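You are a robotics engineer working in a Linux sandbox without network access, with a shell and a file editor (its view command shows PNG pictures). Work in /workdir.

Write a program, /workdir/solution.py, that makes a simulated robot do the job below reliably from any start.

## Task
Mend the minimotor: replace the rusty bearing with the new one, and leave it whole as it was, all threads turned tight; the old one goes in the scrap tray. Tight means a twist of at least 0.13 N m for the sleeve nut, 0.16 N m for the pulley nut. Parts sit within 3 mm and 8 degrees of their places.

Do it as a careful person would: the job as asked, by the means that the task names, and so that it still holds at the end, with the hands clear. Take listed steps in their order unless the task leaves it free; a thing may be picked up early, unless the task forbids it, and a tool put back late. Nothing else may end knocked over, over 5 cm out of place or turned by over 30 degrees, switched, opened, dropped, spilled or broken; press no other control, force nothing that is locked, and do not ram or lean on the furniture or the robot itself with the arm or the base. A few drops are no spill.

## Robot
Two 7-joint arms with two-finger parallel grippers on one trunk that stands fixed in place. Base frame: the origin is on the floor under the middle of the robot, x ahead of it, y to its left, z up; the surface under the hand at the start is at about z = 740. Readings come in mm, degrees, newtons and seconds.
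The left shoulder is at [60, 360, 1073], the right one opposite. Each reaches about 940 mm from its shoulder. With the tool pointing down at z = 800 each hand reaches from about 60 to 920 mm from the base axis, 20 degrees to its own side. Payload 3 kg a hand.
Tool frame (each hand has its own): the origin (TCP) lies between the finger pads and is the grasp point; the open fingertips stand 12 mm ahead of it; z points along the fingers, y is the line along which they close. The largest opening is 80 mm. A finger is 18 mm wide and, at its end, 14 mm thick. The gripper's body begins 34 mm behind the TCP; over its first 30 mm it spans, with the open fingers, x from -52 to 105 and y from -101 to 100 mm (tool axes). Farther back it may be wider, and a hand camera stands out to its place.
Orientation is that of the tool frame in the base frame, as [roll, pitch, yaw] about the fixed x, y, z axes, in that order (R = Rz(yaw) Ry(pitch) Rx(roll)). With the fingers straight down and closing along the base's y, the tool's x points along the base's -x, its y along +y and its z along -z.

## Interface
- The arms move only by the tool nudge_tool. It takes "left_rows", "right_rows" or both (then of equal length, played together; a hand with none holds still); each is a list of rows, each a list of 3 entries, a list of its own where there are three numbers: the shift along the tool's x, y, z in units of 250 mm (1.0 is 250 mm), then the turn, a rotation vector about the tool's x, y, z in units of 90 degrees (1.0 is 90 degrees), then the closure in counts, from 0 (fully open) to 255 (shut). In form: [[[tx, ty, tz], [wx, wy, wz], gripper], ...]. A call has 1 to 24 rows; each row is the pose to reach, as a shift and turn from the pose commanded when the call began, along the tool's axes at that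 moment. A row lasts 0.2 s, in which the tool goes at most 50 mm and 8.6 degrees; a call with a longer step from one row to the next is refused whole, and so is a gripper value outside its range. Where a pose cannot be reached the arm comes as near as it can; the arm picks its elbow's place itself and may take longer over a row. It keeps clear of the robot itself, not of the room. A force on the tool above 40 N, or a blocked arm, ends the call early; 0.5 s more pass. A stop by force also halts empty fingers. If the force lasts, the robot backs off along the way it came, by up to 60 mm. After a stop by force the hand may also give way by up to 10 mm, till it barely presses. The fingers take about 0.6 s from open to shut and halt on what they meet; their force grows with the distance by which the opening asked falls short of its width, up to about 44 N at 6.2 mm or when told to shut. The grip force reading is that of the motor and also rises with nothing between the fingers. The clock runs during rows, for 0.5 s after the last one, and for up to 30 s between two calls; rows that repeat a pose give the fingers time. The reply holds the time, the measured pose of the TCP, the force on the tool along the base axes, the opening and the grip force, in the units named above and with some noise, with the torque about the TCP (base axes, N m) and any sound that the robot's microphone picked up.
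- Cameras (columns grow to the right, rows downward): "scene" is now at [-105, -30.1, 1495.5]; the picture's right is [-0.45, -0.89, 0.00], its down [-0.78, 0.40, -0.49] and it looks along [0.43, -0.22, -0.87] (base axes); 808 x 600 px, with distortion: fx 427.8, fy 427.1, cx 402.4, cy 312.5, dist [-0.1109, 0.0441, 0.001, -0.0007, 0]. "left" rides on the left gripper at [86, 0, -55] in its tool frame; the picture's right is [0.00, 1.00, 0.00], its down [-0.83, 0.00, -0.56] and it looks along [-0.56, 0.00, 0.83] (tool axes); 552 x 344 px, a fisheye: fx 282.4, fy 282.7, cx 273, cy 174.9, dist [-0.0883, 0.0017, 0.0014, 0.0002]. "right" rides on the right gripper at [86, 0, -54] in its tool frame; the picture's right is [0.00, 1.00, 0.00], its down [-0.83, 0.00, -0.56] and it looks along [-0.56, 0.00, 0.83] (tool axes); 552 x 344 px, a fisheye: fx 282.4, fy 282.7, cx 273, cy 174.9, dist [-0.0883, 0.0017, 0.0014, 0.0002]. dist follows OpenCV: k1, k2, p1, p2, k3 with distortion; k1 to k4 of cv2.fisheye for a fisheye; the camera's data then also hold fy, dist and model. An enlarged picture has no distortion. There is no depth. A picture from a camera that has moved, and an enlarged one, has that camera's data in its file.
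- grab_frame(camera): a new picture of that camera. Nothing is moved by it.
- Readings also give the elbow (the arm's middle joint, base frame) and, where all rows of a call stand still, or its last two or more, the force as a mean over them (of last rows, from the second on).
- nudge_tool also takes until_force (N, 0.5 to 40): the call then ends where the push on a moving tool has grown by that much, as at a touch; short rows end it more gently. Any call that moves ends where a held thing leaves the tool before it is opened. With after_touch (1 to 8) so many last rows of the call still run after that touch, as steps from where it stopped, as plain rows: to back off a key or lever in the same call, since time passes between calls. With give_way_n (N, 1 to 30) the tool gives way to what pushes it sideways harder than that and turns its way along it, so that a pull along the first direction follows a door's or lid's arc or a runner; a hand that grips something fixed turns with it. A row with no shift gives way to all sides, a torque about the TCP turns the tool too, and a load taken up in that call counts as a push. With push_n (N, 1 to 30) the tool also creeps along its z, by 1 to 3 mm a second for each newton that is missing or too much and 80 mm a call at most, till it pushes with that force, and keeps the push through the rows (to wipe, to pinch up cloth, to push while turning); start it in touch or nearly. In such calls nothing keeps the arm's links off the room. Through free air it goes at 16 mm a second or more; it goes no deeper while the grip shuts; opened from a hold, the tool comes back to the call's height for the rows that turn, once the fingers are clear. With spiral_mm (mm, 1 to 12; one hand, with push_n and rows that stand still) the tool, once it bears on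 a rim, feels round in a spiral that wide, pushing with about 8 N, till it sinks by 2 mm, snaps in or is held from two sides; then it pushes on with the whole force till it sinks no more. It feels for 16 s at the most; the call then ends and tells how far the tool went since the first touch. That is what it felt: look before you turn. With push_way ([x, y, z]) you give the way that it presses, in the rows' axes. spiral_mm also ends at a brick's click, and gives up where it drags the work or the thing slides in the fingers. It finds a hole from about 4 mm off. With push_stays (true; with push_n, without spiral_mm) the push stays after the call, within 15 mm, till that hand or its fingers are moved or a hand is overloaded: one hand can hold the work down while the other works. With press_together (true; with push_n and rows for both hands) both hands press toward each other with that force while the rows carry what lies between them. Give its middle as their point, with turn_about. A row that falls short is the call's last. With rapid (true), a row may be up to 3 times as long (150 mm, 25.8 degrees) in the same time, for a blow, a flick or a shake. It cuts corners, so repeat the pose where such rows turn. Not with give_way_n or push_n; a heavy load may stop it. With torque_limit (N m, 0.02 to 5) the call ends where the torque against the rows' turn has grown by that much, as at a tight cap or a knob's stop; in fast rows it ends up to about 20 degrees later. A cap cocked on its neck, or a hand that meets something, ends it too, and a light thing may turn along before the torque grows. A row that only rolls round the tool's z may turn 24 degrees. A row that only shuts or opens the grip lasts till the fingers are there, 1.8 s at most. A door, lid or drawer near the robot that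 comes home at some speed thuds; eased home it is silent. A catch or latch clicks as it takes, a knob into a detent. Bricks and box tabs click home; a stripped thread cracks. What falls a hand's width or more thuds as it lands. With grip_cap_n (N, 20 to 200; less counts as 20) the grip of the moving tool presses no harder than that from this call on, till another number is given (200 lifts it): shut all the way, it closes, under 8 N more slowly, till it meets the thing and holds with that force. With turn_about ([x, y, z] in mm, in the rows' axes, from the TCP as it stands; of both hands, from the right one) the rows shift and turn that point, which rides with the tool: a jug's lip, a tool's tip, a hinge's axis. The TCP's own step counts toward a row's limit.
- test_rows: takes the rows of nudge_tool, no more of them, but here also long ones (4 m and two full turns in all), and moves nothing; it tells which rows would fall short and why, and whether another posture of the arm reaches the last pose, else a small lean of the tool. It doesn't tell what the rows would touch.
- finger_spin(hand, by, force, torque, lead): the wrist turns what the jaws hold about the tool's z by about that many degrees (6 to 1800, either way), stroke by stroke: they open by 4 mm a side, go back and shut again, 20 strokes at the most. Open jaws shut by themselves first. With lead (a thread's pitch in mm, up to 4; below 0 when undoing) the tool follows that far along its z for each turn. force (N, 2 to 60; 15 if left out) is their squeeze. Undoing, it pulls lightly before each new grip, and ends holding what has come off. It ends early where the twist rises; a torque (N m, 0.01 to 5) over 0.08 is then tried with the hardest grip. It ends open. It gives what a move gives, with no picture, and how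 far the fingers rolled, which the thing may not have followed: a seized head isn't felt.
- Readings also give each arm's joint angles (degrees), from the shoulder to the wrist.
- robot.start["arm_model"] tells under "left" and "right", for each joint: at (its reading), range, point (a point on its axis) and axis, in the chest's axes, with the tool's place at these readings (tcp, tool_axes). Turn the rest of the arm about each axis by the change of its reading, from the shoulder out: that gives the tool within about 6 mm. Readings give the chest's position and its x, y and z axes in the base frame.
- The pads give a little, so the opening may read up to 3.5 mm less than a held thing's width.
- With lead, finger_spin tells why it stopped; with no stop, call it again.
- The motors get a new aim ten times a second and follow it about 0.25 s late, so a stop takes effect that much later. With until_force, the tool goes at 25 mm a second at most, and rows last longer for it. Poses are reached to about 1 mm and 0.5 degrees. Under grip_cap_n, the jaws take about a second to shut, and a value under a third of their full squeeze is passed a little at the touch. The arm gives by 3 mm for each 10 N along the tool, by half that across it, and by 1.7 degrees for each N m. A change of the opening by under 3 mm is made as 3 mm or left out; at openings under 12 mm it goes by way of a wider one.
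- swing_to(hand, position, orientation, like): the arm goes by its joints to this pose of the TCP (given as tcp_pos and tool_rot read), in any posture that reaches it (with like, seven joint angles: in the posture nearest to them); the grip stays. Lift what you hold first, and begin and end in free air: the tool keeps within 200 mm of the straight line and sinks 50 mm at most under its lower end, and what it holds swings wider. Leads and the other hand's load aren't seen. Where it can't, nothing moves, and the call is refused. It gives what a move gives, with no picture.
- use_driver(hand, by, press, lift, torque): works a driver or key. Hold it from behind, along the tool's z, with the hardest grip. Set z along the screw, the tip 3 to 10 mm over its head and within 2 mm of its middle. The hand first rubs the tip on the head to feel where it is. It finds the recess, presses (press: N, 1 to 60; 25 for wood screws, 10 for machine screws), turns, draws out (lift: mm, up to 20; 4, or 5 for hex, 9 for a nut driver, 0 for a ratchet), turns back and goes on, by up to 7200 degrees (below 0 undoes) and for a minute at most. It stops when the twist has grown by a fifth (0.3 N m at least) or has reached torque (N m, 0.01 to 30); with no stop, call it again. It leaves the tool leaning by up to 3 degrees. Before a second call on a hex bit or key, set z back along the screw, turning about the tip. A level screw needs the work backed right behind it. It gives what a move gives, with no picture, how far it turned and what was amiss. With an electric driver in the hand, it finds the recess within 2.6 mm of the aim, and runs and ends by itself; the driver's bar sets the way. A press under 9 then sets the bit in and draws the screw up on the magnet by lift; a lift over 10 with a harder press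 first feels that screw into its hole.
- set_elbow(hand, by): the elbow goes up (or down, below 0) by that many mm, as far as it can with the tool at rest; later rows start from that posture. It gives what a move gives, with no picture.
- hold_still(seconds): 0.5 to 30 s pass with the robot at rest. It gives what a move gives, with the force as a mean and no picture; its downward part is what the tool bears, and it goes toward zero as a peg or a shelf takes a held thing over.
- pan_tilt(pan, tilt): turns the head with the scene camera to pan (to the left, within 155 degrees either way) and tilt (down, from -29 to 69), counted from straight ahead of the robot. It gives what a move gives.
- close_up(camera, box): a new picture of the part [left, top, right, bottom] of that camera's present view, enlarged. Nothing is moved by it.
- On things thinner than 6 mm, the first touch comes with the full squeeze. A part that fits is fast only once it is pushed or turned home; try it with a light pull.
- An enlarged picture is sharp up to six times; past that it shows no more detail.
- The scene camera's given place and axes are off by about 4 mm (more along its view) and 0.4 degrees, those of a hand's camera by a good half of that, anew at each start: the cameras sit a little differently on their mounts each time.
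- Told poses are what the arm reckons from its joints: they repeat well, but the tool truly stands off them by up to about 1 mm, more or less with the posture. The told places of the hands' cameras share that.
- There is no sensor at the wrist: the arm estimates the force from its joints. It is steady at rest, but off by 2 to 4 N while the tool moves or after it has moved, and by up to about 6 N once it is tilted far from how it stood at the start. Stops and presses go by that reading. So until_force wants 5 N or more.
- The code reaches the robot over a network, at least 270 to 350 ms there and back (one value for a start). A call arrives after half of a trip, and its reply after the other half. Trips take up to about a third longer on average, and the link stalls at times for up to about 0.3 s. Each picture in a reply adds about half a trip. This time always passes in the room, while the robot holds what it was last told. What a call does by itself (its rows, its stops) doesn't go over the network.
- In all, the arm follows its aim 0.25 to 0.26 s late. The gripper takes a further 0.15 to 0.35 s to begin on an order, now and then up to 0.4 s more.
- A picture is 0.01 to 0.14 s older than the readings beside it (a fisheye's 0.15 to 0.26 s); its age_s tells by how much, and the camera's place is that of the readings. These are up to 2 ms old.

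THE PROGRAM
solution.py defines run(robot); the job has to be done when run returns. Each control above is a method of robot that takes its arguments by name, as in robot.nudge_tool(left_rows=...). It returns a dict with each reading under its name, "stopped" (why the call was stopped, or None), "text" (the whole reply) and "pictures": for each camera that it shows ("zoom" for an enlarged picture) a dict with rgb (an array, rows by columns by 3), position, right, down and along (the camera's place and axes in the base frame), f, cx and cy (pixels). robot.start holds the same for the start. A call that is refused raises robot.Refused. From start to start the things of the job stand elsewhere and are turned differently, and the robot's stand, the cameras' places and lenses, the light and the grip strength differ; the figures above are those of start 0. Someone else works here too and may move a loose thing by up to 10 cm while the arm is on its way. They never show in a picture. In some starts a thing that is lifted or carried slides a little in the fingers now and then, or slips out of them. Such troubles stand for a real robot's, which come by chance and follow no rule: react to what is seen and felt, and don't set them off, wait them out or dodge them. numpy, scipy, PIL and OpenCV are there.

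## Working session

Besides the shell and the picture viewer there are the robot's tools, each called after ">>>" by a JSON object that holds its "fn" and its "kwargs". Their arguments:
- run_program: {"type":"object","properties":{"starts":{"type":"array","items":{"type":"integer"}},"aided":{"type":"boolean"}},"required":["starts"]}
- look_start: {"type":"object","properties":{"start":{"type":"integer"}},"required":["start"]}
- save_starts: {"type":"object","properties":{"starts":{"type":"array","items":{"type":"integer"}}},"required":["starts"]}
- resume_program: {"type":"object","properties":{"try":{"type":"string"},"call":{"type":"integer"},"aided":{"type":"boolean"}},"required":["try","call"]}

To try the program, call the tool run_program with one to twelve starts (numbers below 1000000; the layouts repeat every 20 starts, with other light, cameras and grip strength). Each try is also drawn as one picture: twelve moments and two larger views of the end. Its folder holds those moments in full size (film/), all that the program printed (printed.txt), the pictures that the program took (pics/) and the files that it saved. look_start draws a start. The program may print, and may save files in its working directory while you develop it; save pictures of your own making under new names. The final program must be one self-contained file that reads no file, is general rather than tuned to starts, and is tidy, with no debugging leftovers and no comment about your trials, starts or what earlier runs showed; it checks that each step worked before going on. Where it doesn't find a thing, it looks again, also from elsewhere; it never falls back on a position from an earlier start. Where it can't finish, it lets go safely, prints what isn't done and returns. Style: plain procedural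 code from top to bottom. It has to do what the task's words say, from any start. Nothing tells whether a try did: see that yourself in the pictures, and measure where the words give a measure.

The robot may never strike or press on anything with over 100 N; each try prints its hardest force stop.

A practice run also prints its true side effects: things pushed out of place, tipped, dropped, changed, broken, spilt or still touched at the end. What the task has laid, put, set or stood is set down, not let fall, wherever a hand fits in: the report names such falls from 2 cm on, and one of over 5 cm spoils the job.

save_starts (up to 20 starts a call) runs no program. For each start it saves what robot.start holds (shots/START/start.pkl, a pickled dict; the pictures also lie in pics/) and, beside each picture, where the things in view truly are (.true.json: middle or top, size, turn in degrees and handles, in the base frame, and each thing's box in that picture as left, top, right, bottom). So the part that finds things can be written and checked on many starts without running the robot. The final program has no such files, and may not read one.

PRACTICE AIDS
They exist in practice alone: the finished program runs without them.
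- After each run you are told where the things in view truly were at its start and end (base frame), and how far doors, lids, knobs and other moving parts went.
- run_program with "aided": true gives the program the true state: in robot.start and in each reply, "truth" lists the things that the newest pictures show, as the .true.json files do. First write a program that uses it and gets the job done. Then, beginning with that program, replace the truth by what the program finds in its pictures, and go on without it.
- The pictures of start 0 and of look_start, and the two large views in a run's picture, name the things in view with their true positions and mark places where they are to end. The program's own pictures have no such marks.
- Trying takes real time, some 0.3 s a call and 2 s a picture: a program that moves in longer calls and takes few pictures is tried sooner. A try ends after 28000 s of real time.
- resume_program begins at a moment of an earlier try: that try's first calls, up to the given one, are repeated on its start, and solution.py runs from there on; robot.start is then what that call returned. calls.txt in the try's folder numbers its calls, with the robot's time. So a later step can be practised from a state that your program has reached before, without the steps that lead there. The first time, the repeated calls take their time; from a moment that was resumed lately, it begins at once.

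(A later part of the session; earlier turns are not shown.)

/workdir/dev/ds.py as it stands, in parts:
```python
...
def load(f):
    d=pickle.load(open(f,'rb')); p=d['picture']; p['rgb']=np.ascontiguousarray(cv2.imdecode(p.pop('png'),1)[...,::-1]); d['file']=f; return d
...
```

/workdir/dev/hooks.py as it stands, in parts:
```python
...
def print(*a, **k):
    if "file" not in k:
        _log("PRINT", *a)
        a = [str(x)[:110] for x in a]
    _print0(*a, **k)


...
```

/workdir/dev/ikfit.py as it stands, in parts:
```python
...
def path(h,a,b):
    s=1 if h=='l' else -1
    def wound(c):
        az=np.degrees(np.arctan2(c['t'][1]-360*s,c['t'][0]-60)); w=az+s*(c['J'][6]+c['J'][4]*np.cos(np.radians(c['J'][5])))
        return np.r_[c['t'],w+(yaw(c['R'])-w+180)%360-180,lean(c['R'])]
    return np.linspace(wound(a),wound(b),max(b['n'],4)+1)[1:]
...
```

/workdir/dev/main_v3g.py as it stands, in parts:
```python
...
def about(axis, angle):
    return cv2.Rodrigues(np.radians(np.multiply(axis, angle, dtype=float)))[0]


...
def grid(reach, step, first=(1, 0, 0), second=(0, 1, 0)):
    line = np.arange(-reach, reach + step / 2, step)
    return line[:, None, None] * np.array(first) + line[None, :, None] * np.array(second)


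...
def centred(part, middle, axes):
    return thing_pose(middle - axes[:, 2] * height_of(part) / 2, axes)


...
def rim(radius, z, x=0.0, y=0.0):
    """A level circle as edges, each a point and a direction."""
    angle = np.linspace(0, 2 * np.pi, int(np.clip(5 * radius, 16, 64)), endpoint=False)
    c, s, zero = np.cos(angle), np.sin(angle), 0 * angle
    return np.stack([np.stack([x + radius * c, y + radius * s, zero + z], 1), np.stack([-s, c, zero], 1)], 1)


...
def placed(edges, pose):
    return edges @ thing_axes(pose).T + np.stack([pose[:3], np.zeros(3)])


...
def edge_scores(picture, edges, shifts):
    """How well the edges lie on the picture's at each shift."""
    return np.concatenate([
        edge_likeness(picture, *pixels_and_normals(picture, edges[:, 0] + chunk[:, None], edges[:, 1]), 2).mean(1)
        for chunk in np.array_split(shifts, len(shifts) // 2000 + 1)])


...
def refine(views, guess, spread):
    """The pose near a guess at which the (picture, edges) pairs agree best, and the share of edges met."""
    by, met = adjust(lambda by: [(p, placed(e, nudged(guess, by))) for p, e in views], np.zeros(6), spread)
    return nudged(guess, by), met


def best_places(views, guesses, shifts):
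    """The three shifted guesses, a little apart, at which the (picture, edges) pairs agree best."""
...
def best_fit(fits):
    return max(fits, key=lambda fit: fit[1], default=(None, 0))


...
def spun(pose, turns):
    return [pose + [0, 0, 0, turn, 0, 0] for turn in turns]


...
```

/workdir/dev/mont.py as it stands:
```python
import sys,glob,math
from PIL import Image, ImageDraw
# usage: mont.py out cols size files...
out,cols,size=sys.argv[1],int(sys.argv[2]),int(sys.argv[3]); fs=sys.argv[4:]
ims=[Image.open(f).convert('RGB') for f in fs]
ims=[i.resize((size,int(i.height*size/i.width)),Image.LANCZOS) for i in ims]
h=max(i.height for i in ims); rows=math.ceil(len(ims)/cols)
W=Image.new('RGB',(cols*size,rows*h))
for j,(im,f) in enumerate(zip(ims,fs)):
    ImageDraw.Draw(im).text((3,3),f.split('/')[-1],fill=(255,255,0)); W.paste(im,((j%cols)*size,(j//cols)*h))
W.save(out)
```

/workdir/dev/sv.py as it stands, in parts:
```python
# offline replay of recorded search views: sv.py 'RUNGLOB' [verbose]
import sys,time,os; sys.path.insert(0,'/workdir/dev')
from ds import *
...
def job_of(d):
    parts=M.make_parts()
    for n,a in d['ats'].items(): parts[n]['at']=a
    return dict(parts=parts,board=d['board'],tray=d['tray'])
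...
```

>>> {"fn": "run_program", "kwargs": {"starts": [74,75,76,77,78,79,80,81,82,83,84,85]}}

```text
start 74: the program ran to its end; ended at 1169 s after 544 calls; force stops 0; side effects: none; picture: runs/040_start74/film.png
truly, at the start (base frame, mm): end shield middle [455.0, 95.0, 871.0], turned -90.0 degrees; drive pulley middle [455.0, 95.0, 911.0], turned -90.0 degrees; new bearing middle [332.0, 28.0, 763.0], turned -91.0 degrees; sleeve nut middle [455.0, 140.0, 885.0], turned -90.0 degrees; sleeve nut middle [455.0, 50.0, 885.0], turned -90.0 degrees; pulley nut middle [455.0, 95.0, 931.0], turned -90.0 degrees; rebuild scrap top [370.0, -131.0, 761.0], turned 23.0 degrees; minimotor leaflet middle [735.0, -85.0, 873.0], turned -90.0 degrees; minimotor body middle [467.0, 95.0, 846.0], turned -90.0 degrees; scrap tray middle [370.0, -131.0, 768.0], turned 23.0 degrees; bearing kit board middle [445.0, 95.0, 763.0], turned -90.0 degrees
truly, at the end (base frame, mm): end shield middle [455.0, 93.0, 871.0], turned -89.0 degrees; shaft collar middle [455.0, 94.0, 893.0], turned -88.0 degrees; drive pulley middle [455.0, 94.0, 911.0], turned -89.0 degrees; new bearing middle [455.0, 94.0, 871.0], turned 61.0 degrees; sleeve nut middle [455.0, 139.0, 885.0], turned 4.0 degrees; sleeve nut middle [456.0, 49.0, 885.0], turned -4.0 degrees; pulley nut middle [455.0, 94.0, 931.0], turned 135.0 degrees; rusty bearing middle [370.0, -129.0, 767.0], turned 0.0 degrees; rebuild scrap top [370.0, -131.0, 761.0], turned 23.0 degrees; crumpled work shirt middle [679.0, 582.0, 786.0], its own corners (two of the hem, then the upper outer ends) [[636.0, 483.0, 742.0], [655.0, 515.0, 741.0], [719.0, 485.0, 771.0], [705.0, 486.0, 744.0]], the middle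 of its top edge [700.0, 640.0, 819.0], 13% lying open; shop towel middle [696.0, -433.0, 756.0], its own corners [[722.0, -454.0, 741.0], [756.0, -366.0, 772.0], [716.0, -325.0, 741.0], [597.0, -539.0, 741.0]], 27% lying open
The minimotor has its new bearing and is whole again.

start 75: the program ran to its end; ended at 1225 s after 550 calls; force stops 0; side effects: none; picture: runs/040_start75/film.png
truly, at the start (base frame, mm): end shield middle [455.0, 45.0, 871.0], turned -90.0 degrees; drive pulley middle [455.0, 45.0, 911.0], turned -90.0 degrees; new bearing middle [441.0, -111.0, 763.0], turned 141.0 degrees; sleeve nut middle [455.0, 90.0, 885.0], turned -90.0 degrees; sleeve nut middle [455.0, 0.0, 885.0], turned -90.0 degrees; pulley nut middle [455.0, 45.0, 931.0], turned -90.0 degrees; rebuild scrap top [450.0, -210.0, 761.0], turned -90.0 degrees; minimotor leaflet middle [730.0, -145.0, 873.0], turned -85.0 degrees; scrap tray middle [450.0, -210.0, 768.0], turned -90.0 degrees
truly, at the end (base frame, mm): end shield middle [455.0, 43.0, 871.0], turned -89.0 degrees; shaft collar middle [456.0, 44.0, 893.0], turned -90.0 degrees; drive pulley middle [456.0, 44.0, 911.0], turned -90.0 degrees; new bearing middle [455.0, 44.0, 871.0], turned 141.0 degrees; sleeve nut middle [455.0, 89.0, 885.0], turned 4.0 degrees; sleeve nut middle [456.0, -1.0, 885.0], turned -24.0 degrees; pulley nut middle [455.0, 44.0, 931.0], turned 134.0 degrees; rusty bearing middle [449.0, -211.0, 767.0], turned -121.0 degrees; rebuild scrap top [451.0, -211.0, 761.0], turned -90.0 degrees; crumpled work shirt middle [679.0, 532.0, 786.0], its own corners (two of the hem, then the upper outer ends) [[636.0, 434.0, 742.0], [654.0, 465.0, 741.0], [718.0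, 435.0, 771.0], [704.0, 436.0, 744.0]], the middle of its top edge [700.0, 590.0, 819.0], 13% lying open; shop towel middle [696.0, -482.0, 756.0], its own corners [[722.0, -504.0, 741.0], [756.0, -415.0, 772.0], [716.0, -375.0, 741.0], [597.0, -589.0, 741.0]], 27% lying open; scrap tray middle [451.0, -211.0, 768.0], turned -90.0 degrees; minimotor leaflet middle [730.0, -145.0, 873.0], turned -85.0 degrees
The minimotor has its new bearing and is whole again.

start 76: the program ran to its end; ended at 1089 s after 504 calls; force stops 0; side effects: none; picture: runs/040_start76/film.png
truly, at the start (base frame, mm): end shield middle [455.0, 95.0, 871.0], turned -90.0 degrees; drive pulley middle [455.0, 95.0, 911.0], turned -90.0 degrees; new bearing middle [469.0, -20.0, 763.0], turned -136.0 degrees; sleeve nut middle [455.0, 140.0, 885.0], turned -90.0 degrees; sleeve nut middle [455.0, 50.0, 885.0], turned -90.0 degrees; pulley nut middle [455.0, 95.0, 931.0], turned -90.0 degrees; rebuild scrap top [450.0, -160.0, 761.0], turned -90.0 degrees; minimotor body middle [467.0, 95.0, 846.0], turned -90.0 degrees; minimotor leaflet middle [717.0, -24.0, 873.0], turned -87.0 degrees; scrap tray middle [450.0, -160.0, 768.0], turned -90.0 degrees
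truly, at the end (base frame, mm): end shield middle [456.0, 96.0, 871.0], turned -91.0 degrees; shaft collar middle [455.0, 96.0, 893.0], turned -89.0 degrees; drive pulley middle [456.0, 96.0, 911.0], turned -90.0 degrees; sleeve nut middle [456.0, 141.0, 885.0], turned -1.0 degrees; sleeve nut middle [455.0, 51.0, 885.0], turned 2.0 degrees; pulley nut middle [455.0, 96.0, 931.0], turned 132.0 degrees; rusty bearing middle [451.0, -159.0, 767.0], turned -105.0 degrees; rebuild scrap top [450.0, -160.0, 761.0], turned -90.0 degrees; crumpled work shirt middle [678.0, 582.0, 786.0], its own corners (two of the hem, then the upper outer ends) [[636.0, 484.0, 742.0], [654.0, 515.0, 741.0], [718.0, 485.0, 771.0], [704.0, 486.0, 744.0]], the middle of its top edge [700.0, 640.0, 819.0], 13% lying open; shop towel middle [696.0, -432.0, 756.0], its own corners [[722.0, -454.0, 741.0], [756.0, -365.0, 772.0], [716.0, -325.0, 741.0], [597.0, -539.0, 741.0]], 27% lying open; scrap tray middle [450.0, -160.0, 768.0], turned -90.0 degrees
The minimotor has its new bearing and is whole again.

start 77: the program ran to its end; ended at 1121 s after 512 calls; force stops 0; side effects: none; picture: runs/040_start77/film.png
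truly, at the start (base frame, mm): end shield middle [455.0, 95.0, 871.0], turned -90.0 degrees; drive pulley middle [455.0, 95.0, 911.0], turned -90.0 degrees; new bearing middle [364.0, -48.0, 763.0], turned -64.0 degrees; sleeve nut middle [455.0, 140.0, 885.0], turned -90.0 degrees; sleeve nut middle [455.0, 50.0, 885.0], turned -90.0 degrees; pulley nut middle [455.0, 95.0, 931.0], turned -90.0 degrees; rebuild scrap top [450.0, -160.0, 761.0], turned -90.0 degrees; scrap tray middle [450.0, -160.0, 768.0], turned -90.0 degrees; minimotor leaflet middle [745.0, -42.0, 873.0], turned -84.0 degrees; minimotor body middle [467.0, 95.0, 846.0], turned -90.0 degrees
truly, at the end (base frame, mm): end shield middle [457.0, 96.0, 871.0], turned -90.0 degrees; shaft collar middle [456.0, 95.0, 893.0], turned -90.0 degrees; drive pulley middle [457.0, 95.0, 911.0], turned -90.0 degrees; new bearing middle [456.0, 95.0, 871.0], turned -111.0 degrees; sleeve nut middle [457.0, 140.0, 885.0], turned 0.0 degrees; sleeve nut middle [456.0, 50.0, 885.0], turned 1.0 degrees; pulley nut middle [456.0, 95.0, 931.0], turned 136.0 degrees; rusty bearing middle [449.0, -159.0, 767.0], turned -106.0 degrees; rebuild scrap top [451.0, -160.0, 761.0], turned -90.0 degrees; crumpled work shirt middle [679.0, 582.0, 786.0], its own corners (two of the hem, then the upper outer ends) [[636.0, 483.0, 742.0], [655.0, 515.0, 741.0], [719.0, 485.0, 771.0], [705.0, 486.0, 744.0]], the middle of its top edge [700.0, 640.0, 819.0], 13% lying open; shop towel middle [696.0, -433.0, 756.0], its own corners [[722.0, -454.0, 741.0], [756.0, -366.0, 772.0], [716.0, -325.0, 741.0], [597.0, -539.0, 741.0]], 27% lying open; scrap tray middle [451.0, -160.0, 768.0], turned -90.0 degrees
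The minimotor has its new bearing and is whole again.

start 78: the program ran to its end; ended at 1412 s after 691 calls; force stops 0; side effects: none; picture: runs/040_start78/film.png
truly, at the start (base frame, mm): end shield middle [505.0, -5.0, 871.0], turned -90.0 degrees; drive pulley middle [505.0, -5.0, 911.0], turned -90.0 degrees; new bearing middle [504.0, -167.0, 763.0], turned -168.0 degrees; sleeve nut middle [505.0, 40.0, 885.0], turned -90.0 degrees; sleeve nut middle [505.0, -50.0, 885.0], turned -90.0 degrees; pulley nut middle [505.0, -5.0, 931.0], turned -90.0 degrees; rebuild scrap top [500.0, -260.0, 761.0], turned -90.0 degrees; minimotor leaflet middle [777.0, -140.0, 873.0], turned -83.0 degrees; scrap tray middle [500.0, -260.0, 768.0], turned -90.0 degrees; minimotor body middle [517.0, -5.0, 846.0], turned -90.0 degrees
truly, at the end (base frame, mm): end shield middle [505.0, -3.0, 871.0], turned -90.0 degrees; shaft collar middle [505.0, -4.0, 893.0], turned -75.0 degrees; drive pulley middle [505.0, -4.0, 911.0], turned -90.0 degrees; new bearing middle [505.0, -4.0, 871.0], turned -167.0 degrees; sleeve nut middle [505.0, 41.0, 885.0], turned 4.0 degrees; sleeve nut middle [505.0, -49.0, 885.0], turned -159.0 degrees; pulley nut middle [505.0, -4.0, 931.0], turned 154.0 degrees; rusty bearing middle [501.0, -259.0, 767.0], turned -120.0 degrees; rebuild scrap top [500.0, -259.0, 761.0], turned -90.0 degrees; crumpled work shirt middle [729.0, 482.0, 786.0], its own corners (two of the hem, then the upper outer ends) [[686.0, 384.0, 742.0], [704.0, 415.0, 741.0], [768.0, 385.0, 771.0], [754.0, 386.0, 744.0]], the middle of its top edge [750.0, 540.0, 819.0], 13% lying open; shop towel middle [746.0, -532.0, 756.0], its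 own corners [[772.0, -554.0, 741.0], [806.0, -465.0, 772.0], [766.0, -425.0, 741.0], [648.0, -639.0, 741.0]], 27% lying open; scrap tray middle [500.0, -259.0, 768.0], turned -90.0 degrees
the right sleeve nut slipped out; trying again
the right sleeve nut slipped out; trying again
the collar slipped out; trying again
the collar slipped out; trying again
the collar slipped out; trying again
The minimotor has its new bearing and is whole again.

start 79: the program ran to its end; ended at 1129 s after 524 calls; force stops 0; side effects: none; picture: runs/040_start79/film.png
truly, at the start (base frame, mm): end shield middle [455.0, -5.0, 871.0], turned -90.0 degrees; drive pulley middle [455.0, -5.0, 911.0], turned -90.0 degrees; new bearing middle [335.0, -192.0, 763.0], turned 120.0 degrees; sleeve nut middle [455.0, 40.0, 885.0], turned -90.0 degrees; sleeve nut middle [455.0, -50.0, 885.0], turned -90.0 degrees; pulley nut middle [455.0, -5.0, 931.0], turned -90.0 degrees; rebuild scrap top [476.0, -144.0, 761.0], turned -179.0 degrees; minimotor body middle [467.0, -5.0, 846.0], turned -90.0 degrees; bearing kit board middle [445.0, -5.0, 763.0], turned -90.0 degrees; minimotor leaflet middle [703.0, -164.0, 873.0], turned -91.0 degrees
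truly, at the end (base frame, mm): end shield middle [456.0, -4.0, 871.0], turned -90.0 degrees; shaft collar middle [455.0, -4.0, 893.0], turned -90.0 degrees; drive pulley middle [455.0, -4.0, 911.0], turned -90.0 degrees; new bearing middle [456.0, -4.0, 871.0], turned 118.0 degrees; sleeve nut middle [455.0, 41.0, 885.0], turned 2.0 degrees; sleeve nut middle [456.0, -49.0, 885.0], turned 2.0 degrees; pulley nut middle [456.0, -4.0, 931.0], turned 157.0 degrees; rusty bearing middle [476.0, -143.0, 767.0], turned -45.0 degrees; rebuild scrap top [477.0, -144.0, 761.0], turned -179.0 degrees; crumpled work shirt middle [679.0, 482.0, 786.0], its own corners (two of the hem, then the upper outer ends) [[636.0, 383.0, 742.0], [655.0, 415.0, 741.0], [719.0, 385.0, 771.0], [705.0, 386.0, 744.0]], the middle of its top edge [700.0, 540.0, 819.0], 13% lying open; shop towel middle [696.0, -533.0, 756.0], its own corners [[722.0, -554.0, 741.0], [756.0, -466.0, 772.0], [716.0, -425.0, 741.0], [597.0, -639.0, 741.0]], 27% lying open
The minimotor has its new bearing and is whole again.

start 80: the program ran to its end; ended at 1157 s after 521 calls; force stops 0; side effects: none; picture: runs/040_start80/film.png
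truly, at the start (base frame, mm): end shield middle [455.0, -5.0, 871.0], turned -90.0 degrees; drive pulley middle [455.0, -5.0, 911.0], turned -90.0 degrees; new bearing middle [338.0, -190.0, 763.0], turned 171.0 degrees; sleeve nut middle [455.0, 40.0, 885.0], turned -90.0 degrees; sleeve nut middle [455.0, -50.0, 885.0], turned -90.0 degrees; pulley nut middle [455.0, -5.0, 931.0], turned -90.0 degrees; rebuild scrap top [450.0, -260.0, 761.0], turned -90.0 degrees
truly, at the end (base frame, mm): end shield middle [454.0, -5.0, 871.0], turned -90.0 degrees; shaft collar middle [454.0, -5.0, 893.0], turned -91.0 degrees; drive pulley middle [455.0, -5.0, 911.0], turned -91.0 degrees; new bearing middle [454.0, -5.0, 871.0], turned -176.0 degrees; sleeve nut middle [455.0, 40.0, 885.0], turned 7.0 degrees; sleeve nut middle [454.0, -50.0, 885.0], turned 5.0 degrees; pulley nut middle [454.0, -5.0, 931.0], turned 154.0 degrees; rusty bearing middle [454.0, -264.0, 767.0], turned -120.0 degrees; rebuild scrap top [450.0, -260.0, 761.0], turned -90.0 degrees; crumpled work shirt middle [679.0, 482.0, 786.0], its own corners (two of the hem, then the upper outer ends) [[636.0, 384.0, 742.0], [654.0, 415.0, 741.0], [718.0, 385.0, 771.0], [704.0, 386.0, 744.0]], the middle of its top edge [700.0, 540.0, 819.0], 13% lying open; shop towel middle [696.0, -532.0, 756.0], its own corners [[722.0, -554.0, 741.0], [756.0, -465.0, 772.0], [716.0, -425.0, 741.0], [598.0, -639.0, 741.0]], 27% lying open; scrap tray middle [450.0, -260.0, 768.0], turned -90.0 degrees; minimotor leaflet middle [742.0, -200.0, 873.0], turned -96.0 degrees
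The minimotor has its new bearing and is whole again.

start 81: the program ran to its end; ended at 1181 s after 552 calls; force stops 0; side effects: none; picture: runs/040_start81/film.png
truly, at the start (base frame, mm): end shield middle [505.0, 45.0, 871.0], turned -90.0 degrees; drive pulley middle [505.0, 45.0, 911.0], turned -90.0 degrees; new bearing middle [430.0, -131.0, 763.0], turned 150.0 degrees; sleeve nut middle [505.0, 90.0, 885.0], turned -90.0 degrees; sleeve nut middle [505.0, 0.0, 885.0], turned -90.0 degrees; pulley nut middle [505.0, 45.0, 931.0], turned -90.0 degrees; rebuild scrap top [538.0, -117.0, 761.0], turned -175.0 degrees; minimotor body middle [517.0, 45.0, 846.0], turned -90.0 degrees
truly, at the end (base frame, mm): end shield middle [505.0, 45.0, 871.0], turned -90.0 degrees; shaft collar middle [505.0, 46.0, 893.0], turned -90.0 degrees; drive pulley middle [504.0, 46.0, 911.0], turned -90.0 degrees; new bearing middle [504.0, 45.0, 871.0], turned 165.0 degrees; sleeve nut middle [504.0, 90.0, 885.0], turned -6.0 degrees; sleeve nut middle [505.0, 0.0, 885.0], turned 3.0 degrees; pulley nut middle [504.0, 45.0, 931.0], turned 136.0 degrees; rusty bearing middle [540.0, -122.0, 767.0], turned -30.0 degrees; rebuild scrap top [538.0, -117.0, 761.0], turned -175.0 degrees; crumpled work shirt middle [729.0, 532.0, 786.0], its own corners (two of the hem, then the upper outer ends) [[686.0, 433.0, 742.0], [705.0, 465.0, 741.0], [769.0, 435.0, 771.0], [755.0, 436.0, 744.0]], the middle of its top edge [750.0, 590.0, 819.0], 13% lying open; shop towel middle [746.0, -483.0, 756.0], its own corners [[772.0, -504.0, 741.0], [806.0, -416.0, 772.0], [766.0, -375.0, 741.0], [647.0, -589.0, 741.0]], 27% lying open
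the end shield slipped out; trying again
The minimotor has its new bearing and is whole again.

start 82: the program ran to its end; ended at 1171 s after 542 calls; force stops 0; side effects: none; picture: runs/040_start82/film.png
truly, at the start (base frame, mm): end shield middle [505.0, -5.0, 871.0], turned -90.0 degrees; drive pulley middle [505.0, -5.0, 911.0], turned -90.0 degrees; new bearing middle [416.0, -241.0, 763.0], turned 54.0 degrees; sleeve nut middle [505.0, 40.0, 885.0], turned -90.0 degrees; sleeve nut middle [505.0, -50.0, 885.0], turned -90.0 degrees; pulley nut middle [505.0, -5.0, 931.0], turned -90.0 degrees; rebuild scrap top [526.0, -187.0, 761.0], turned -178.0 degrees
truly, at the end (base frame, mm): end shield middle [504.0, -6.0, 871.0], turned -90.0 degrees; shaft collar middle [504.0, -6.0, 893.0], turned -91.0 degrees; drive pulley middle [505.0, -6.0, 911.0], turned -90.0 degrees; new bearing middle [505.0, -6.0, 871.0], turned 55.0 degrees; sleeve nut middle [505.0, 39.0, 885.0], turned -1.0 degrees; sleeve nut middle [504.0, -51.0, 885.0], turned -10.0 degrees; pulley nut middle [505.0, -6.0, 931.0], turned 132.0 degrees; rusty bearing middle [525.0, -186.0, 767.0], turned -30.0 degrees; rebuild scrap top [526.0, -187.0, 761.0], turned -178.0 degrees; crumpled work shirt middle [729.0, 482.0, 786.0], its own corners (two of the hem, then the upper outer ends) [[686.0, 383.0, 742.0], [705.0, 415.0, 741.0], [769.0, 385.0, 771.0], [755.0, 386.0, 744.0]], the middle of its top edge [750.0, 540.0, 819.0], 13% lying open; shop towel middle [746.0, -533.0, 756.0], its own corners [[772.0, -554.0, 741.0], [806.0, -466.0, 772.0], [766.0, -425.0, 741.0], [647.0, -639.0, 741.0]], 27% lying open
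the end shield slipped out; trying again
The minimotor has its new bearing and is whole again.

start 83: the program ran to its end; ended at 1161 s after 548 calls; force stops 0; side effects: none; picture: runs/040_start83/film.png
truly, at the start (base frame, mm): end shield middle [455.0, 95.0, 871.0], turned -90.0 degrees; drive pulley middle [455.0, 95.0, 911.0], turned -90.0 degrees; new bearing middle [331.0, -99.0, 763.0], turned 125.0 degrees; sleeve nut middle [455.0, 140.0, 885.0], turned -90.0 degrees; sleeve nut middle [455.0, 50.0, 885.0], turned -90.0 degrees; pulley nut middle [455.0, 95.0, 931.0], turned -90.0 degrees; rebuild scrap top [448.0, -103.0, 761.0], turned -1.0 degrees; minimotor body middle [467.0, 95.0, 846.0], turned -90.0 degrees; crumpled work shirt middle [679.0, 582.0, 786.0], its own corners (two of the hem, then the upper outer ends) [[636.0, 483.0, 742.0], [655.0, 515.0, 741.0], [719.0, 485.0, 771.0], [705.0, 486.0, 744.0]], the middle of its top edge [700.0, 640.0, 819.0], 13% lying open
truly, at the end (base frame, mm): end shield middle [454.0, 94.0, 871.0], turned -88.0 degrees; shaft collar middle [455.0, 94.0, 893.0], turned -87.0 degrees; drive pulley middle [454.0, 94.0, 911.0], turned -88.0 degrees; new bearing middle [455.0, 94.0, 871.0], turned 129.0 degrees; sleeve nut middle [453.0, 139.0, 885.0], turned -3.0 degrees; sleeve nut middle [456.0, 49.0, 885.0], turned 4.0 degrees; pulley nut middle [455.0, 94.0, 931.0], turned 137.0 degrees; rusty bearing middle [448.0, -105.0, 767.0], turned -30.0 degrees; rebuild scrap top [448.0, -103.0, 761.0], turned -1.0 degrees; crumpled work shirt middle [679.0, 582.0, 786.0], its own corners (two of the hem, then the upper outer ends) [[636.0, 483.0, 742.0], [655.0, 515.0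, 741.0], [719.0, 485.0, 771.0], [705.0, 486.0, 744.0]], the middle of its top edge [700.0, 640.0, 819.0], 13% lying open; shop towel middle [696.0, -433.0, 756.0], its own corners [[722.0, -454.0, 741.0], [756.0, -366.0, 772.0], [716.0, -325.0, 741.0], [597.0, -539.0, 741.0]], 27% lying open
the right sleeve nut slipped out; trying again
The minimotor has its new bearing and is whole again.

start 84: the program ran to its end; ended at 1150 s after 541 calls; force stops 0; side effects: none; picture: runs/040_start84/film.png
truly, at the start (base frame, mm): end shield middle [455.0, 195.0, 871.0], turned -90.0 degrees; drive pulley middle [455.0, 195.0, 911.0], turned -90.0 degrees; new bearing middle [498.0, 68.0, 763.0], turned -71.0 degrees; sleeve nut middle [455.0, 240.0, 885.0], turned -90.0 degrees; sleeve nut middle [455.0, 150.0, 885.0], turned -90.0 degrees; pulley nut middle [455.0, 195.0, 931.0], turned -90.0 degrees; rebuild scrap top [450.0, -60.0, 761.0], turned -90.0 degrees; scrap tray middle [450.0, -60.0, 768.0], turned -90.0 degrees; minimotor body middle [467.0, 195.0, 846.0], turned -90.0 degrees; minimotor leaflet middle [762.0, 31.0, 873.0], turned -84.0 degrees; bearing kit board middle [445.0, 195.0, 763.0], turned -90.0 degrees
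truly, at the end (base frame, mm): end shield middle [455.0, 196.0, 871.0], turned -89.0 degrees; shaft collar middle [455.0, 196.0, 893.0], turned -89.0 degrees; drive pulley middle [455.0, 196.0, 911.0], turned -89.0 degrees; new bearing middle [455.0, 196.0, 871.0], turned -87.0 degrees; sleeve nut middle [454.0, 241.0, 885.0], turned -7.0 degrees; sleeve nut middle [455.0, 151.0, 885.0], turned -3.0 degrees; pulley nut middle [455.0, 196.0, 931.0], turned 153.0 degrees; rusty bearing middle [446.0, -59.0, 767.0], turned 60.0 degrees; rebuild scrap top [450.0, -60.0, 761.0], turned -90.0 degrees; crumpled work shirt middle [679.0, 682.0, 786.0], its own corners (two of the hem, then the upper outer ends) [[636.0, 583.0, 742.0], [655.0, 615.0, 741.0], [719.0, 585.0, 771.0], [705.0, 586.0, 744.0]], the middle of its top edge [700.0, 740.0, 819.0], 13% lying open; shop towel middle [696.0, -333.0, 756.0], its own corners [[722.0, -354.0, 741.0], [756.0, -266.0, 772.0], [716.0, -225.0, 741.0], [597.0, -439.0, 741.0]], 27% lying open; scrap tray middle [450.0, -60.0, 768.0], turned -90.0 degrees
The minimotor has its new bearing and is whole again.

start 85: the program ran to its end; ended at 1260 s after 606 calls; force stops 0; side effects: none; picture: runs/040_start85/film.png
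truly, at the start (base frame, mm): end shield middle [555.0, 95.0, 871.0], turned -90.0 degrees; drive pulley middle [555.0, 95.0, 911.0], turned -90.0 degrees; new bearing middle [444.0, -114.0, 763.0], turned -145.0 degrees; sleeve nut middle [555.0, 140.0, 885.0], turned -90.0 degrees; sleeve nut middle [555.0, 50.0, 885.0], turned -90.0 degrees; pulley nut middle [555.0, 95.0, 931.0], turned -90.0 degrees; rebuild scrap top [563.0, -103.0, 761.0], turned -179.0 degrees; scrap tray middle [563.0, -103.0, 768.0], turned -179.0 degrees; minimotor leaflet middle [847.0, -10.0, 873.0], turned -94.0 degrees
truly, at the end (base frame, mm): end shield middle [555.0, 96.0, 871.0], turned -90.0 degrees; shaft collar middle [555.0, 96.0, 893.0], turned -90.0 degrees; drive pulley middle [555.0, 96.0, 911.0], turned -90.0 degrees; new bearing middle [555.0, 96.0, 871.0], turned -143.0 degrees; sleeve nut middle [555.0, 141.0, 885.0], turned -153.0 degrees; sleeve nut middle [555.0, 51.0, 885.0], turned -2.0 degrees; pulley nut middle [555.0, 96.0, 931.0], turned 135.0 degrees; rusty bearing middle [559.0, -105.0, 767.0], turned -30.0 degrees; rebuild scrap top [563.0, -103.0, 761.0], turned -179.0 degrees; crumpled work shirt middle [778.0, 582.0, 786.0], its own corners (two of the hem, then the upper outer ends) [[736.0, 484.0, 742.0], [754.0, 515.0, 741.0], [818.0, 485.0, 771.0], [804.0, 486.0, 744.0]], the middle of its top edge [800.0, 640.0, 819.0], 13% lying open; shop towel middle [796.0, -432.0, 756.0], its own corners [[822.0, -454.0, 741.0], [856.0, -365.0, 772.0], [816.0, -325.0, 741.0], [697.0, -539.0, 741.0]], 27% lying open
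the left sleeve nut slipped out; trying again
The minimotor has its new bearing and is whole again.
```

View /workdir/runs/040_start78/film.png

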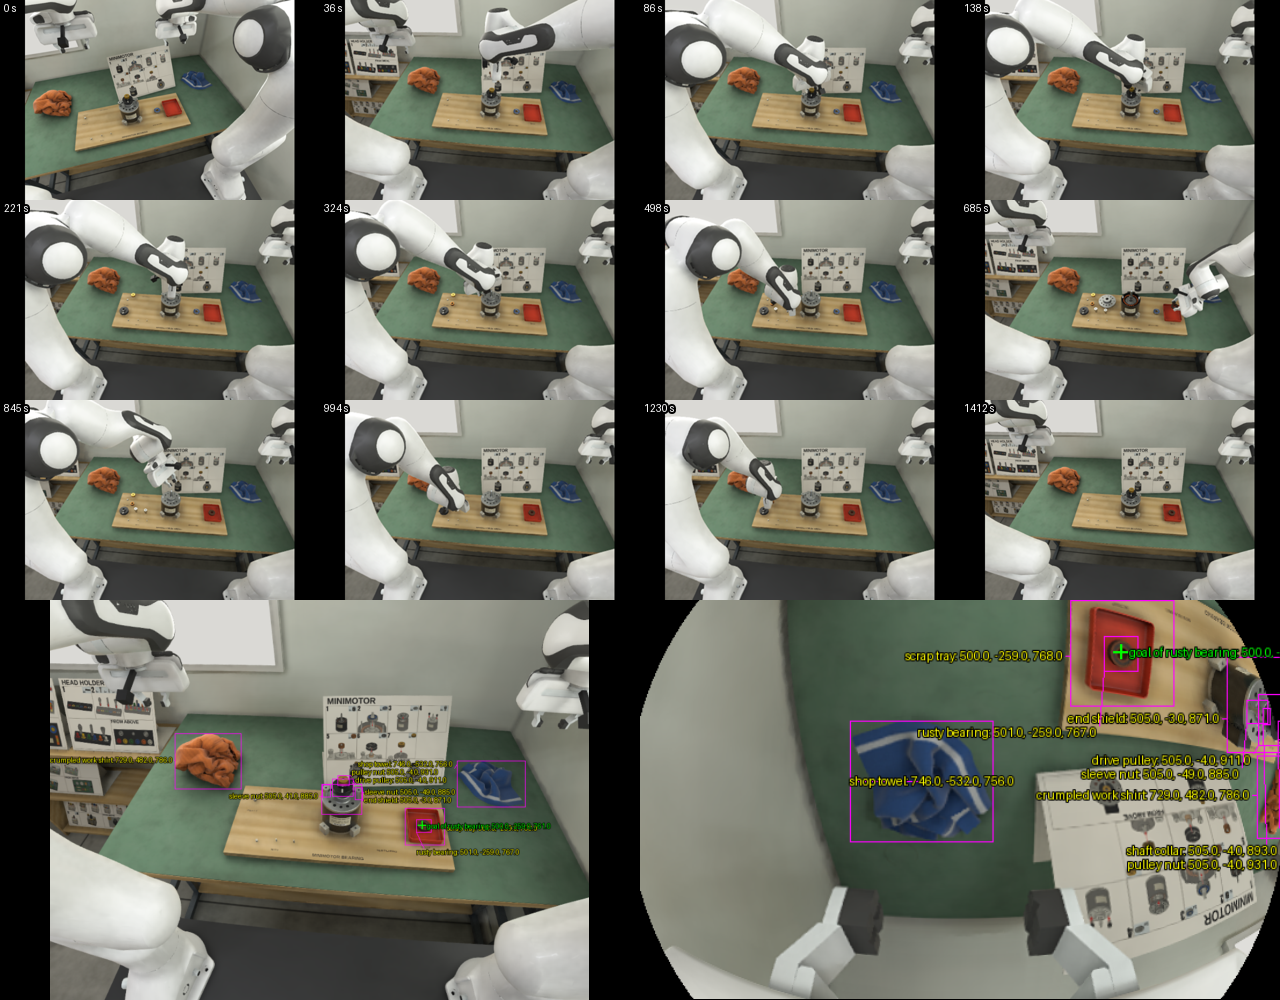

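```bash
cd /workdir; python3 dev/lg.py 039_start206 446 480 2 | grep -E "view|SIGHTING|push_n|until_force|drag" | cut -c1-170 | head -14; python3 dev/lg.py 039_start206 446 930 2 | grep -E "SIGHTING" | awk '{print $4,$8,$17,$18,$19,$20}' | awk '($3 ~ /\[5[01]/ )' | head
```

```text
446 871.7 view m086 slant 28 rel [-23.43 -32.73 107.2] [('rusty bearing', [531.0, 113.0, 865.0], -85.0, 'tilt', 12)]
446 871.7 SIGHTING s086 rusty bearing credit 0.41 pose [530.71 112.03 859.06 -150.42 12.34 54.1] middle [531.46 113.07 864.92] cpu 2.9
446 871.7 > drag_out rusty bearing
452 887.3 . r 18r {'until_force': 6} [527.5, 106.3, 885.7] [-179.9, -0.1, -75.0] F [0.3, 1.1, 0.4] M [-0.17, 0.08, 0.1] w 0.0 g 28.9 j7 -42.8 J [13, 38, 36, 100, -29, 51,
453 892.2 . r 20r {'push_n': 8, 'push_way': [-0.0, 0.0, 1.0]} [509.6, 76.4, 879.0] [179.8, 0.2, -75.0] F [-0.8, 0.4, -1.0] M [-0.05, -0.11, 0.05] w 0.0 g 29.0 j7 -43.3 J 
459 899.7 view m087 slant 0 rel [-44.93 -69.74 0.] [('rusty bearing', [517.0, 96.0, 807.0], -38.0, 'tilt', 90)]
462 905.6 view m088 slant 28 rel [-130.66 -32.22 0.6] []
462 905.6 SIGHTING s088 rusty bearing credit 0.09 pose [419.37 113.59 777. 0.47 90. 0.47] middle [425.37 113.64 777.] cpu 3.2
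465 910.4 view m089 slant 28 rel [-31.46 -44.61 -0.02] [('rusty bearing', [517.0, 96.0, 807.0], -38.0, 'tilt', 90)]
465 910.4 SIGHTING s089 rusty bearing credit 0.00 pose [523.94 99.14 770.44 0. 0. 0.] middle [523.94 99.14 776.44] cpu 5.2
468 915.1 view m090 slant 28 rel [10.22 -130.4 2.4] []
468 915.1 SIGHTING s090 rusty bearing credit 0.00 pose [564.5 15.82 757. 0. 0. 0.] middle [564.5 15.82 763.] cpu 6.5
471 919.2 view m091 slant 28 rel [3.4 -21.68 5.31] [('rusty bearing', [517.0, 96.0, 807.0], -38.0, 'tilt', 90)]
471 919.2 SIGHTING s091 rusty bearing credit 0.00 pose [555.29 120.61 757. -0. 0. 0.] middle [555.29 120.61 763.] cpu 7.7
s105 0.06 [510.25 85.42 935.98] cpu
s117 0.00 [517.83 164.85 786.27] cpu
s132 0.00 [505.9 187.46 769.59] cpu
s137 0.06 [519.02 145.89 882.38] cpu
s146 0.06 [510.13 84. 933.74] cpu
s156 0.00 [519.72 141.56 790.36] cpu
s179 0.06 [509.92 83.84 933.53] cpu
s184 0.00 [513.03 167.27 763.] cpu
s196 0.00 [514.03 91.71 799.17] cpu
```

```bash
cd /workdir && ls runs/039_start213 | grep -E "^s(089|093)|^state"; python3 dev/mont.py view/a.png 3 500 runs/039_start213/m089.jpg runs/039_start213/s089_089.jpg runs/039_start213/s093_093.jpg; python3 dev/lg.py 039_start213 544 549 2 | cut -c1-150; cat dev/x_mid.py; grep -n "plan\b\|_plan" dev/*.py | grep -v "^dev/main" | head
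```

```text
s089_087.jpg
s089_089.jpg
s093_092.jpg
s093_093.jpg
state00.pkl
state01.pkl
state02.pkl
state03.pkl
state04.pkl
state05.pkl
state06.pkl
state07.pkl
state08.pkl
state09.pkl
state10.pkl
state11.pkl
544 930.1 . l 3r {'until_force': 15} [510.3, 346.0, 802.2] [179.7, -42.0, -119.6] F [3.3, -3.1, -1.1] M [0.13, 0.29, -0.41] w 49.7 g 42.0 j7 22.5 J [-
544 930.1 > fit end shield
545 933.0 . l 10r [510.0, 346.8, 975.2] [-179.4, -42.2, -120.1] F [1.4, -2.0, -2.5] M [0.01, -0.05, -0.28] w 49.7 g 42.2 j7 33.8 J [-5, 7, -6, 126, 32
545 933.0 FORCED DROP end shield at [21.26 57.38 222.97]
546 935.7 . l 9r [454.8, 197.5, 983.4] [180.0, -41.7, -120.7] F [3.5, -4.0, 1.1] M [0.32, 0.26, -0.38] w 60.5 g 0.1 j7 43.8 J [4, -4, 3, 139, 41, 70, 
546 935.7 ! fit Lost the end shield slipped out
546 935.7 PRINT the end shield slipped out; trying again
547 937.3 . l 4r [454.4, 197.5, 1018.0] [180.0, -41.7, -120.7] F [2.8, -4.1, -0.8] M [0.04, 0.04, -0.57] w 60.5 g 0.0 j7 46.7 J [4, -7, 3, 137, 40, 74
547 937.3 > search end shield
549 939.1 . l 3r [475.0, 230.6, 986.5] [179.8, -34.1, -119.9] F [3.1, -2.7, 0.1] M [0.11, 0.23, -0.31] w 60.5 g 0.1 j7 46.6 J [3, -4, 3, 137, 34, 67, 

# ---- resume in the middle of a step: the hands are read anew and one part is lost
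_planm = plan


def plan(robot, job):
    steps = _planm(robot, job)
    for name in ("left", "right"):
        hand = job[name]
        take_readings(hand, robot.start)
        hand.update(aim=(hand["tcp"], hand["axes"]), opening=hand["width"], holds=None)
    list(job["parts"].values())[_LAB["lost"]]["at"] = None
    return steps
dev/hooks.py:172:_plan0 = plan
dev/hooks.py:175:def plan(robot, job):
dev/hooks.py:200:    return [wrap(i, w, s) for i, (w, s) in enumerate(_plan0(robot, job))][first:]
dev/x_mid.py:3:_planm = plan
dev/x_mid.py:6:def plan(robot, job):
dev/x_mid.py:7:    steps = _planm(robot, job)
```

View /workdir/view/a.png

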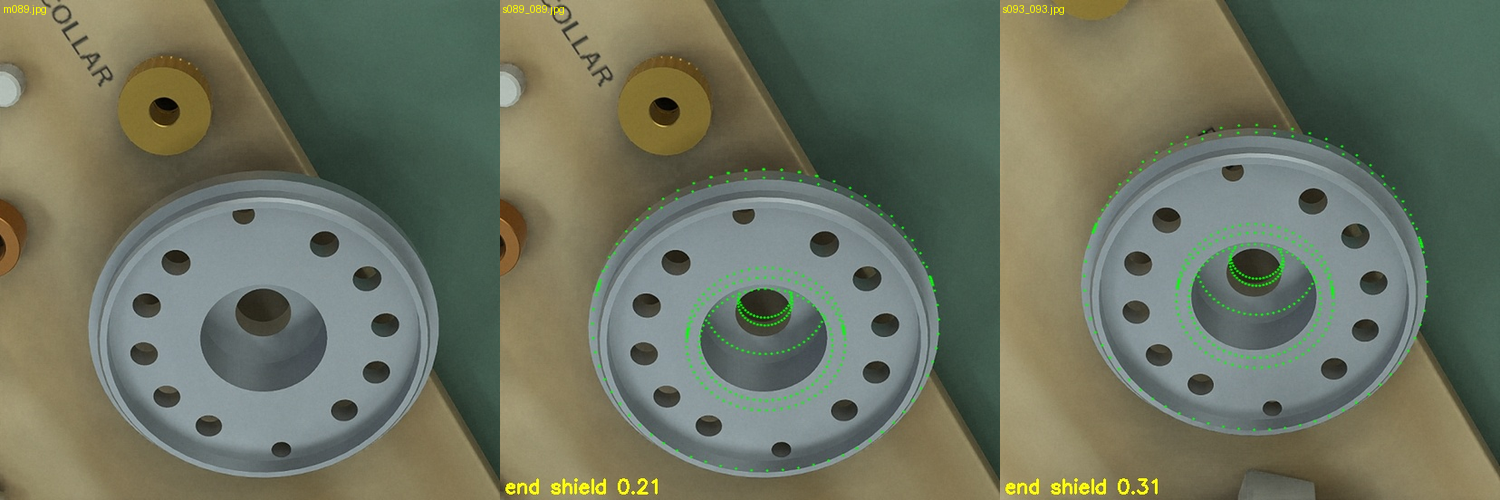

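```bash
cd /workdir && cat > /tmp/under.py <<'E'
import sys; sys.path.insert(0,'/workdir/dev')
from sv import *
import cv2
R='/workdir/runs/039_start213/'
ds=[load(R+x+'.pkl') for x in ('m087','m089')]
pics=[d['picture'] for d in ds]; job=job_of(ds[0]); part=job['parts']['end shield']
print([ (t['name'],t.get('centre')) for t in ds[1]['truth'] if 'shield' in t['name']])
holes=np.concatenate([M.rim(r,6,x,y) for x,y,r in part['holes']])
c=[np.array(t['centre']) for t in ds[1]['truth'] if 'shield' in t['name']][0]
g=M.centred(part,c,M.about([0,1,0],180))
best=max(((M.edge_scores(pics[1],M.placed(holes,p),M.grid(3,0.5).reshape(-1,3)).max(),p) for p in M.spun(g,range(-90,90,2))),key=lambda b:b[0])
views=[(p,holes) for p in pics]
pose,met=M.best_fit(M.refine(views,pl,(5,5,5,0.01,0.01,3)) for pl in M.best_places(views,[best[1]],M.grid(3,0.3)))
print(pose.round(2),met)
for name,rs,zs in (('lip',np.arange(46,57,0.1),(0,0.5,6)),('bore',np.arange(18,23,0.1),(6,)),):
    for z in zs:
        sc=np.array([np.mean([M.edge_scores(p,M.placed(M.rim(r,z),pose),np.zeros((1,3)))[0] for p in pics[1:]]) for r in rs])
        pk=[(round(rs[i],1),round(sc[i],2)) for i in range(1,len(rs)-1) if sc[i]>=sc[i-1] and sc[i]>sc[i+1] and sc[i]>0.1]
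        print(name,z,pk)
for r in (9.2,20.3):
    zs=np.arange(20,33,0.2); sc=np.array([M.edge_scores(pics[1],M.placed(M.rim(r,z),pose),np.zeros((1,3)))[0] for z in zs])
    print(r,[(round(zs[i],1),round(sc[i],2)) for i in range(1,len(zs)-1) if sc[i]>=sc[i-1] and sc[i]>sc[i+1]])
import pickle; pickle.dump(pose,open('/tmp/under.pkl','wb'))
E
python3 /tmp/under.py
```

```text
[('end shield', [544.0, 369.0, 773.0])]
[ 544.49  369.2   791.12 -158.2   180.     89.88] 0.6797520661157025
lip 0 [(np.float64(46.8), np.float64(0.16)), (np.float64(49.3), np.float64(0.61)), (np.float64(51.2), np.float64(0.64)), (np.float64(52.2), np.float64(0.6)), (np.float64(54.4), np.float64(0.29)), (np.float64(54.6), np.float64(0.28))]
lip 0.5 [(np.float64(49.3), np.float64(0.61)), (np.float64(51.3), np.float64(0.62)), (np.float64(51.7), np.float64(0.61)), (np.float64(52.3), np.float64(0.61)), (np.float64(54.0), np.float64(0.32))]
lip 6 [(np.float64(46.9), np.float64(0.38)), (np.float64(47.8), np.float64(0.36)), (np.float64(48.3), np.float64(0.36)), (np.float64(48.6), np.float64(0.36)), (np.float64(50.0), np.float64(0.42)), (np.float64(50.3), np.float64(0.43)), (np.float64(50.6), np.float64(0.43)), (np.float64(51.6), np.float64(0.35)), (np.float64(52.8), np.float64(0.49)), (np.float64(53.0), np.float64(0.49)), (np.float64(55.9), np.float64(0.73))]
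bore 6 [(np.float64(20.3), np.float64(0.74))]
9.2 [(np.float64(22.4), np.float64(0.81)), (np.float64(31.0), np.float64(0.27))]
20.3 [(np.float64(22.6), np.float64(0.09)), (np.float64(29.4), np.float64(0.03)), (np.float64(31.8), np.float64(0.04)), (np.float64(32.2), np.float64(0.04)), (np.float64(32.6), np.float64(0.04))]
```

```bash
cd /workdir && cat > /tmp/under2.py <<'E'
import sys; sys.path.insert(0,'/workdir/dev')
from sv import *
import cv2
R='/workdir/runs/039_start213/'
ims=[]
for names in (('m087','m089'),('m092','m093')):
    ds=[load(R+x+'.pkl') for x in names]
    pics=[d['picture'] for d in ds]; job=job_of(ds[0]); part=job['parts']['end shield']
    holes=np.concatenate([M.rim(r,6,x,y) for x,y,r in part['holes']])
    c=[np.array(t['centre']) for t in ds[1]['truth'] if 'shield' in t['name']][0]
    g=M.centred(part,c+[0,0,1],M.about([0,1,0],180))
    best=max(((M.edge_scores(pics[1],M.placed(holes,p),M.grid(3,0.5).reshape(-1,3)).max(),p) for p in M.spun(g,range(-90,90,2))),key=lambda b:b[0])
    views=[(p,holes) for p in pics]
    pose,met=M.best_fit(M.refine(views,pl,(5,5,5,0.01,0.01,3)) for pl in M.best_places(views,[best[1]],M.grid(3,0.3)))
    print(c,pose.round(1),round(met,2),'hole plane at part z',round(789-(pose[2]-6),1))
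    pose[2]=789
    out=[]
    for rs,zs in ((np.arange(46,58,0.2),np.arange(-4,17,0.25)),(np.arange(7,23,0.2),np.arange(0,34,0.25))):
        sc=np.array([[sum(M.edge_scores(p,M.placed(M.rim(r,z),pose),np.zeros((1,3)))[0] for p in pics) for r in rs] for z in zs])
        mx=cv2.dilate(sc,np.ones((9,5)))
        for i,j in zip(*np.where((sc==mx)&(sc>0.55))): out.append((round(float(rs[j]),1),float(zs[i]),round(float(sc[i,j]),2)))
    print(out)
E
python3 /tmp/under2.py
```

```text
[544. 369. 773.] [ 544.5  369.2  791.1 -157.4  180.    90.3] 0.68 hole plane at part z 3.9
[(49.2, -2.0, 0.99), (51.2, -2.0, 1.05), (51.2, 1.0, 1.14), (53.2, 2.75, 0.74), (55.8, 3.75, 1.25), (49.2, 7.5, 0.94), (49.6, 9.25, 0.94), (52.8, 12.5, 0.87), (52.2, 13.0, 0.86), (57.8, 13.5, 0.57), (54.2, 14.5, 0.99), (20.2, 3.75, 1.51), (13.6, 11.0, 0.59), (9.2, 20.25, 1.67), (13.8, 28.25, 0.58)]
[545. 335. 773.] [545.2 335.9 791.5 179.7 180.   78.9] 0.53 hole plane at part z 3.5
[(53.6, -4.0, 0.97), (50.8, -2.75, 0.99), (49.0, -2.5, 1.25), (52.4, -2.0, 0.92), (50.2, -0.25, 1.13), (50.8, 0.75, 1.13), (52.4, 2.5, 0.85), (55.6, 3.5, 1.41), (46.8, 4.25, 0.85), (50.2, 4.75, 1.1), (50.6, 8.0, 1.09), (48.2, 8.5, 0.92), (57.4, 13.5, 0.97), (52.0, 14.0, 1.14), (52.4, 16.75, 1.08), (57.6, 16.75, 0.95), (8.4, 0.0, 0.95), (20.2, 3.5, 1.48), (15.6, 7.0, 0.63), (9.0, 9.0, 0.89), (14.6, 9.5, 0.63), (16.0, 12.5, 0.66), (9.2, 19.75, 1.67), (21.2, 21.75, 0.86), (16.6, 32.0, 0.63), (22.2, 33.75, 0.81)]
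```

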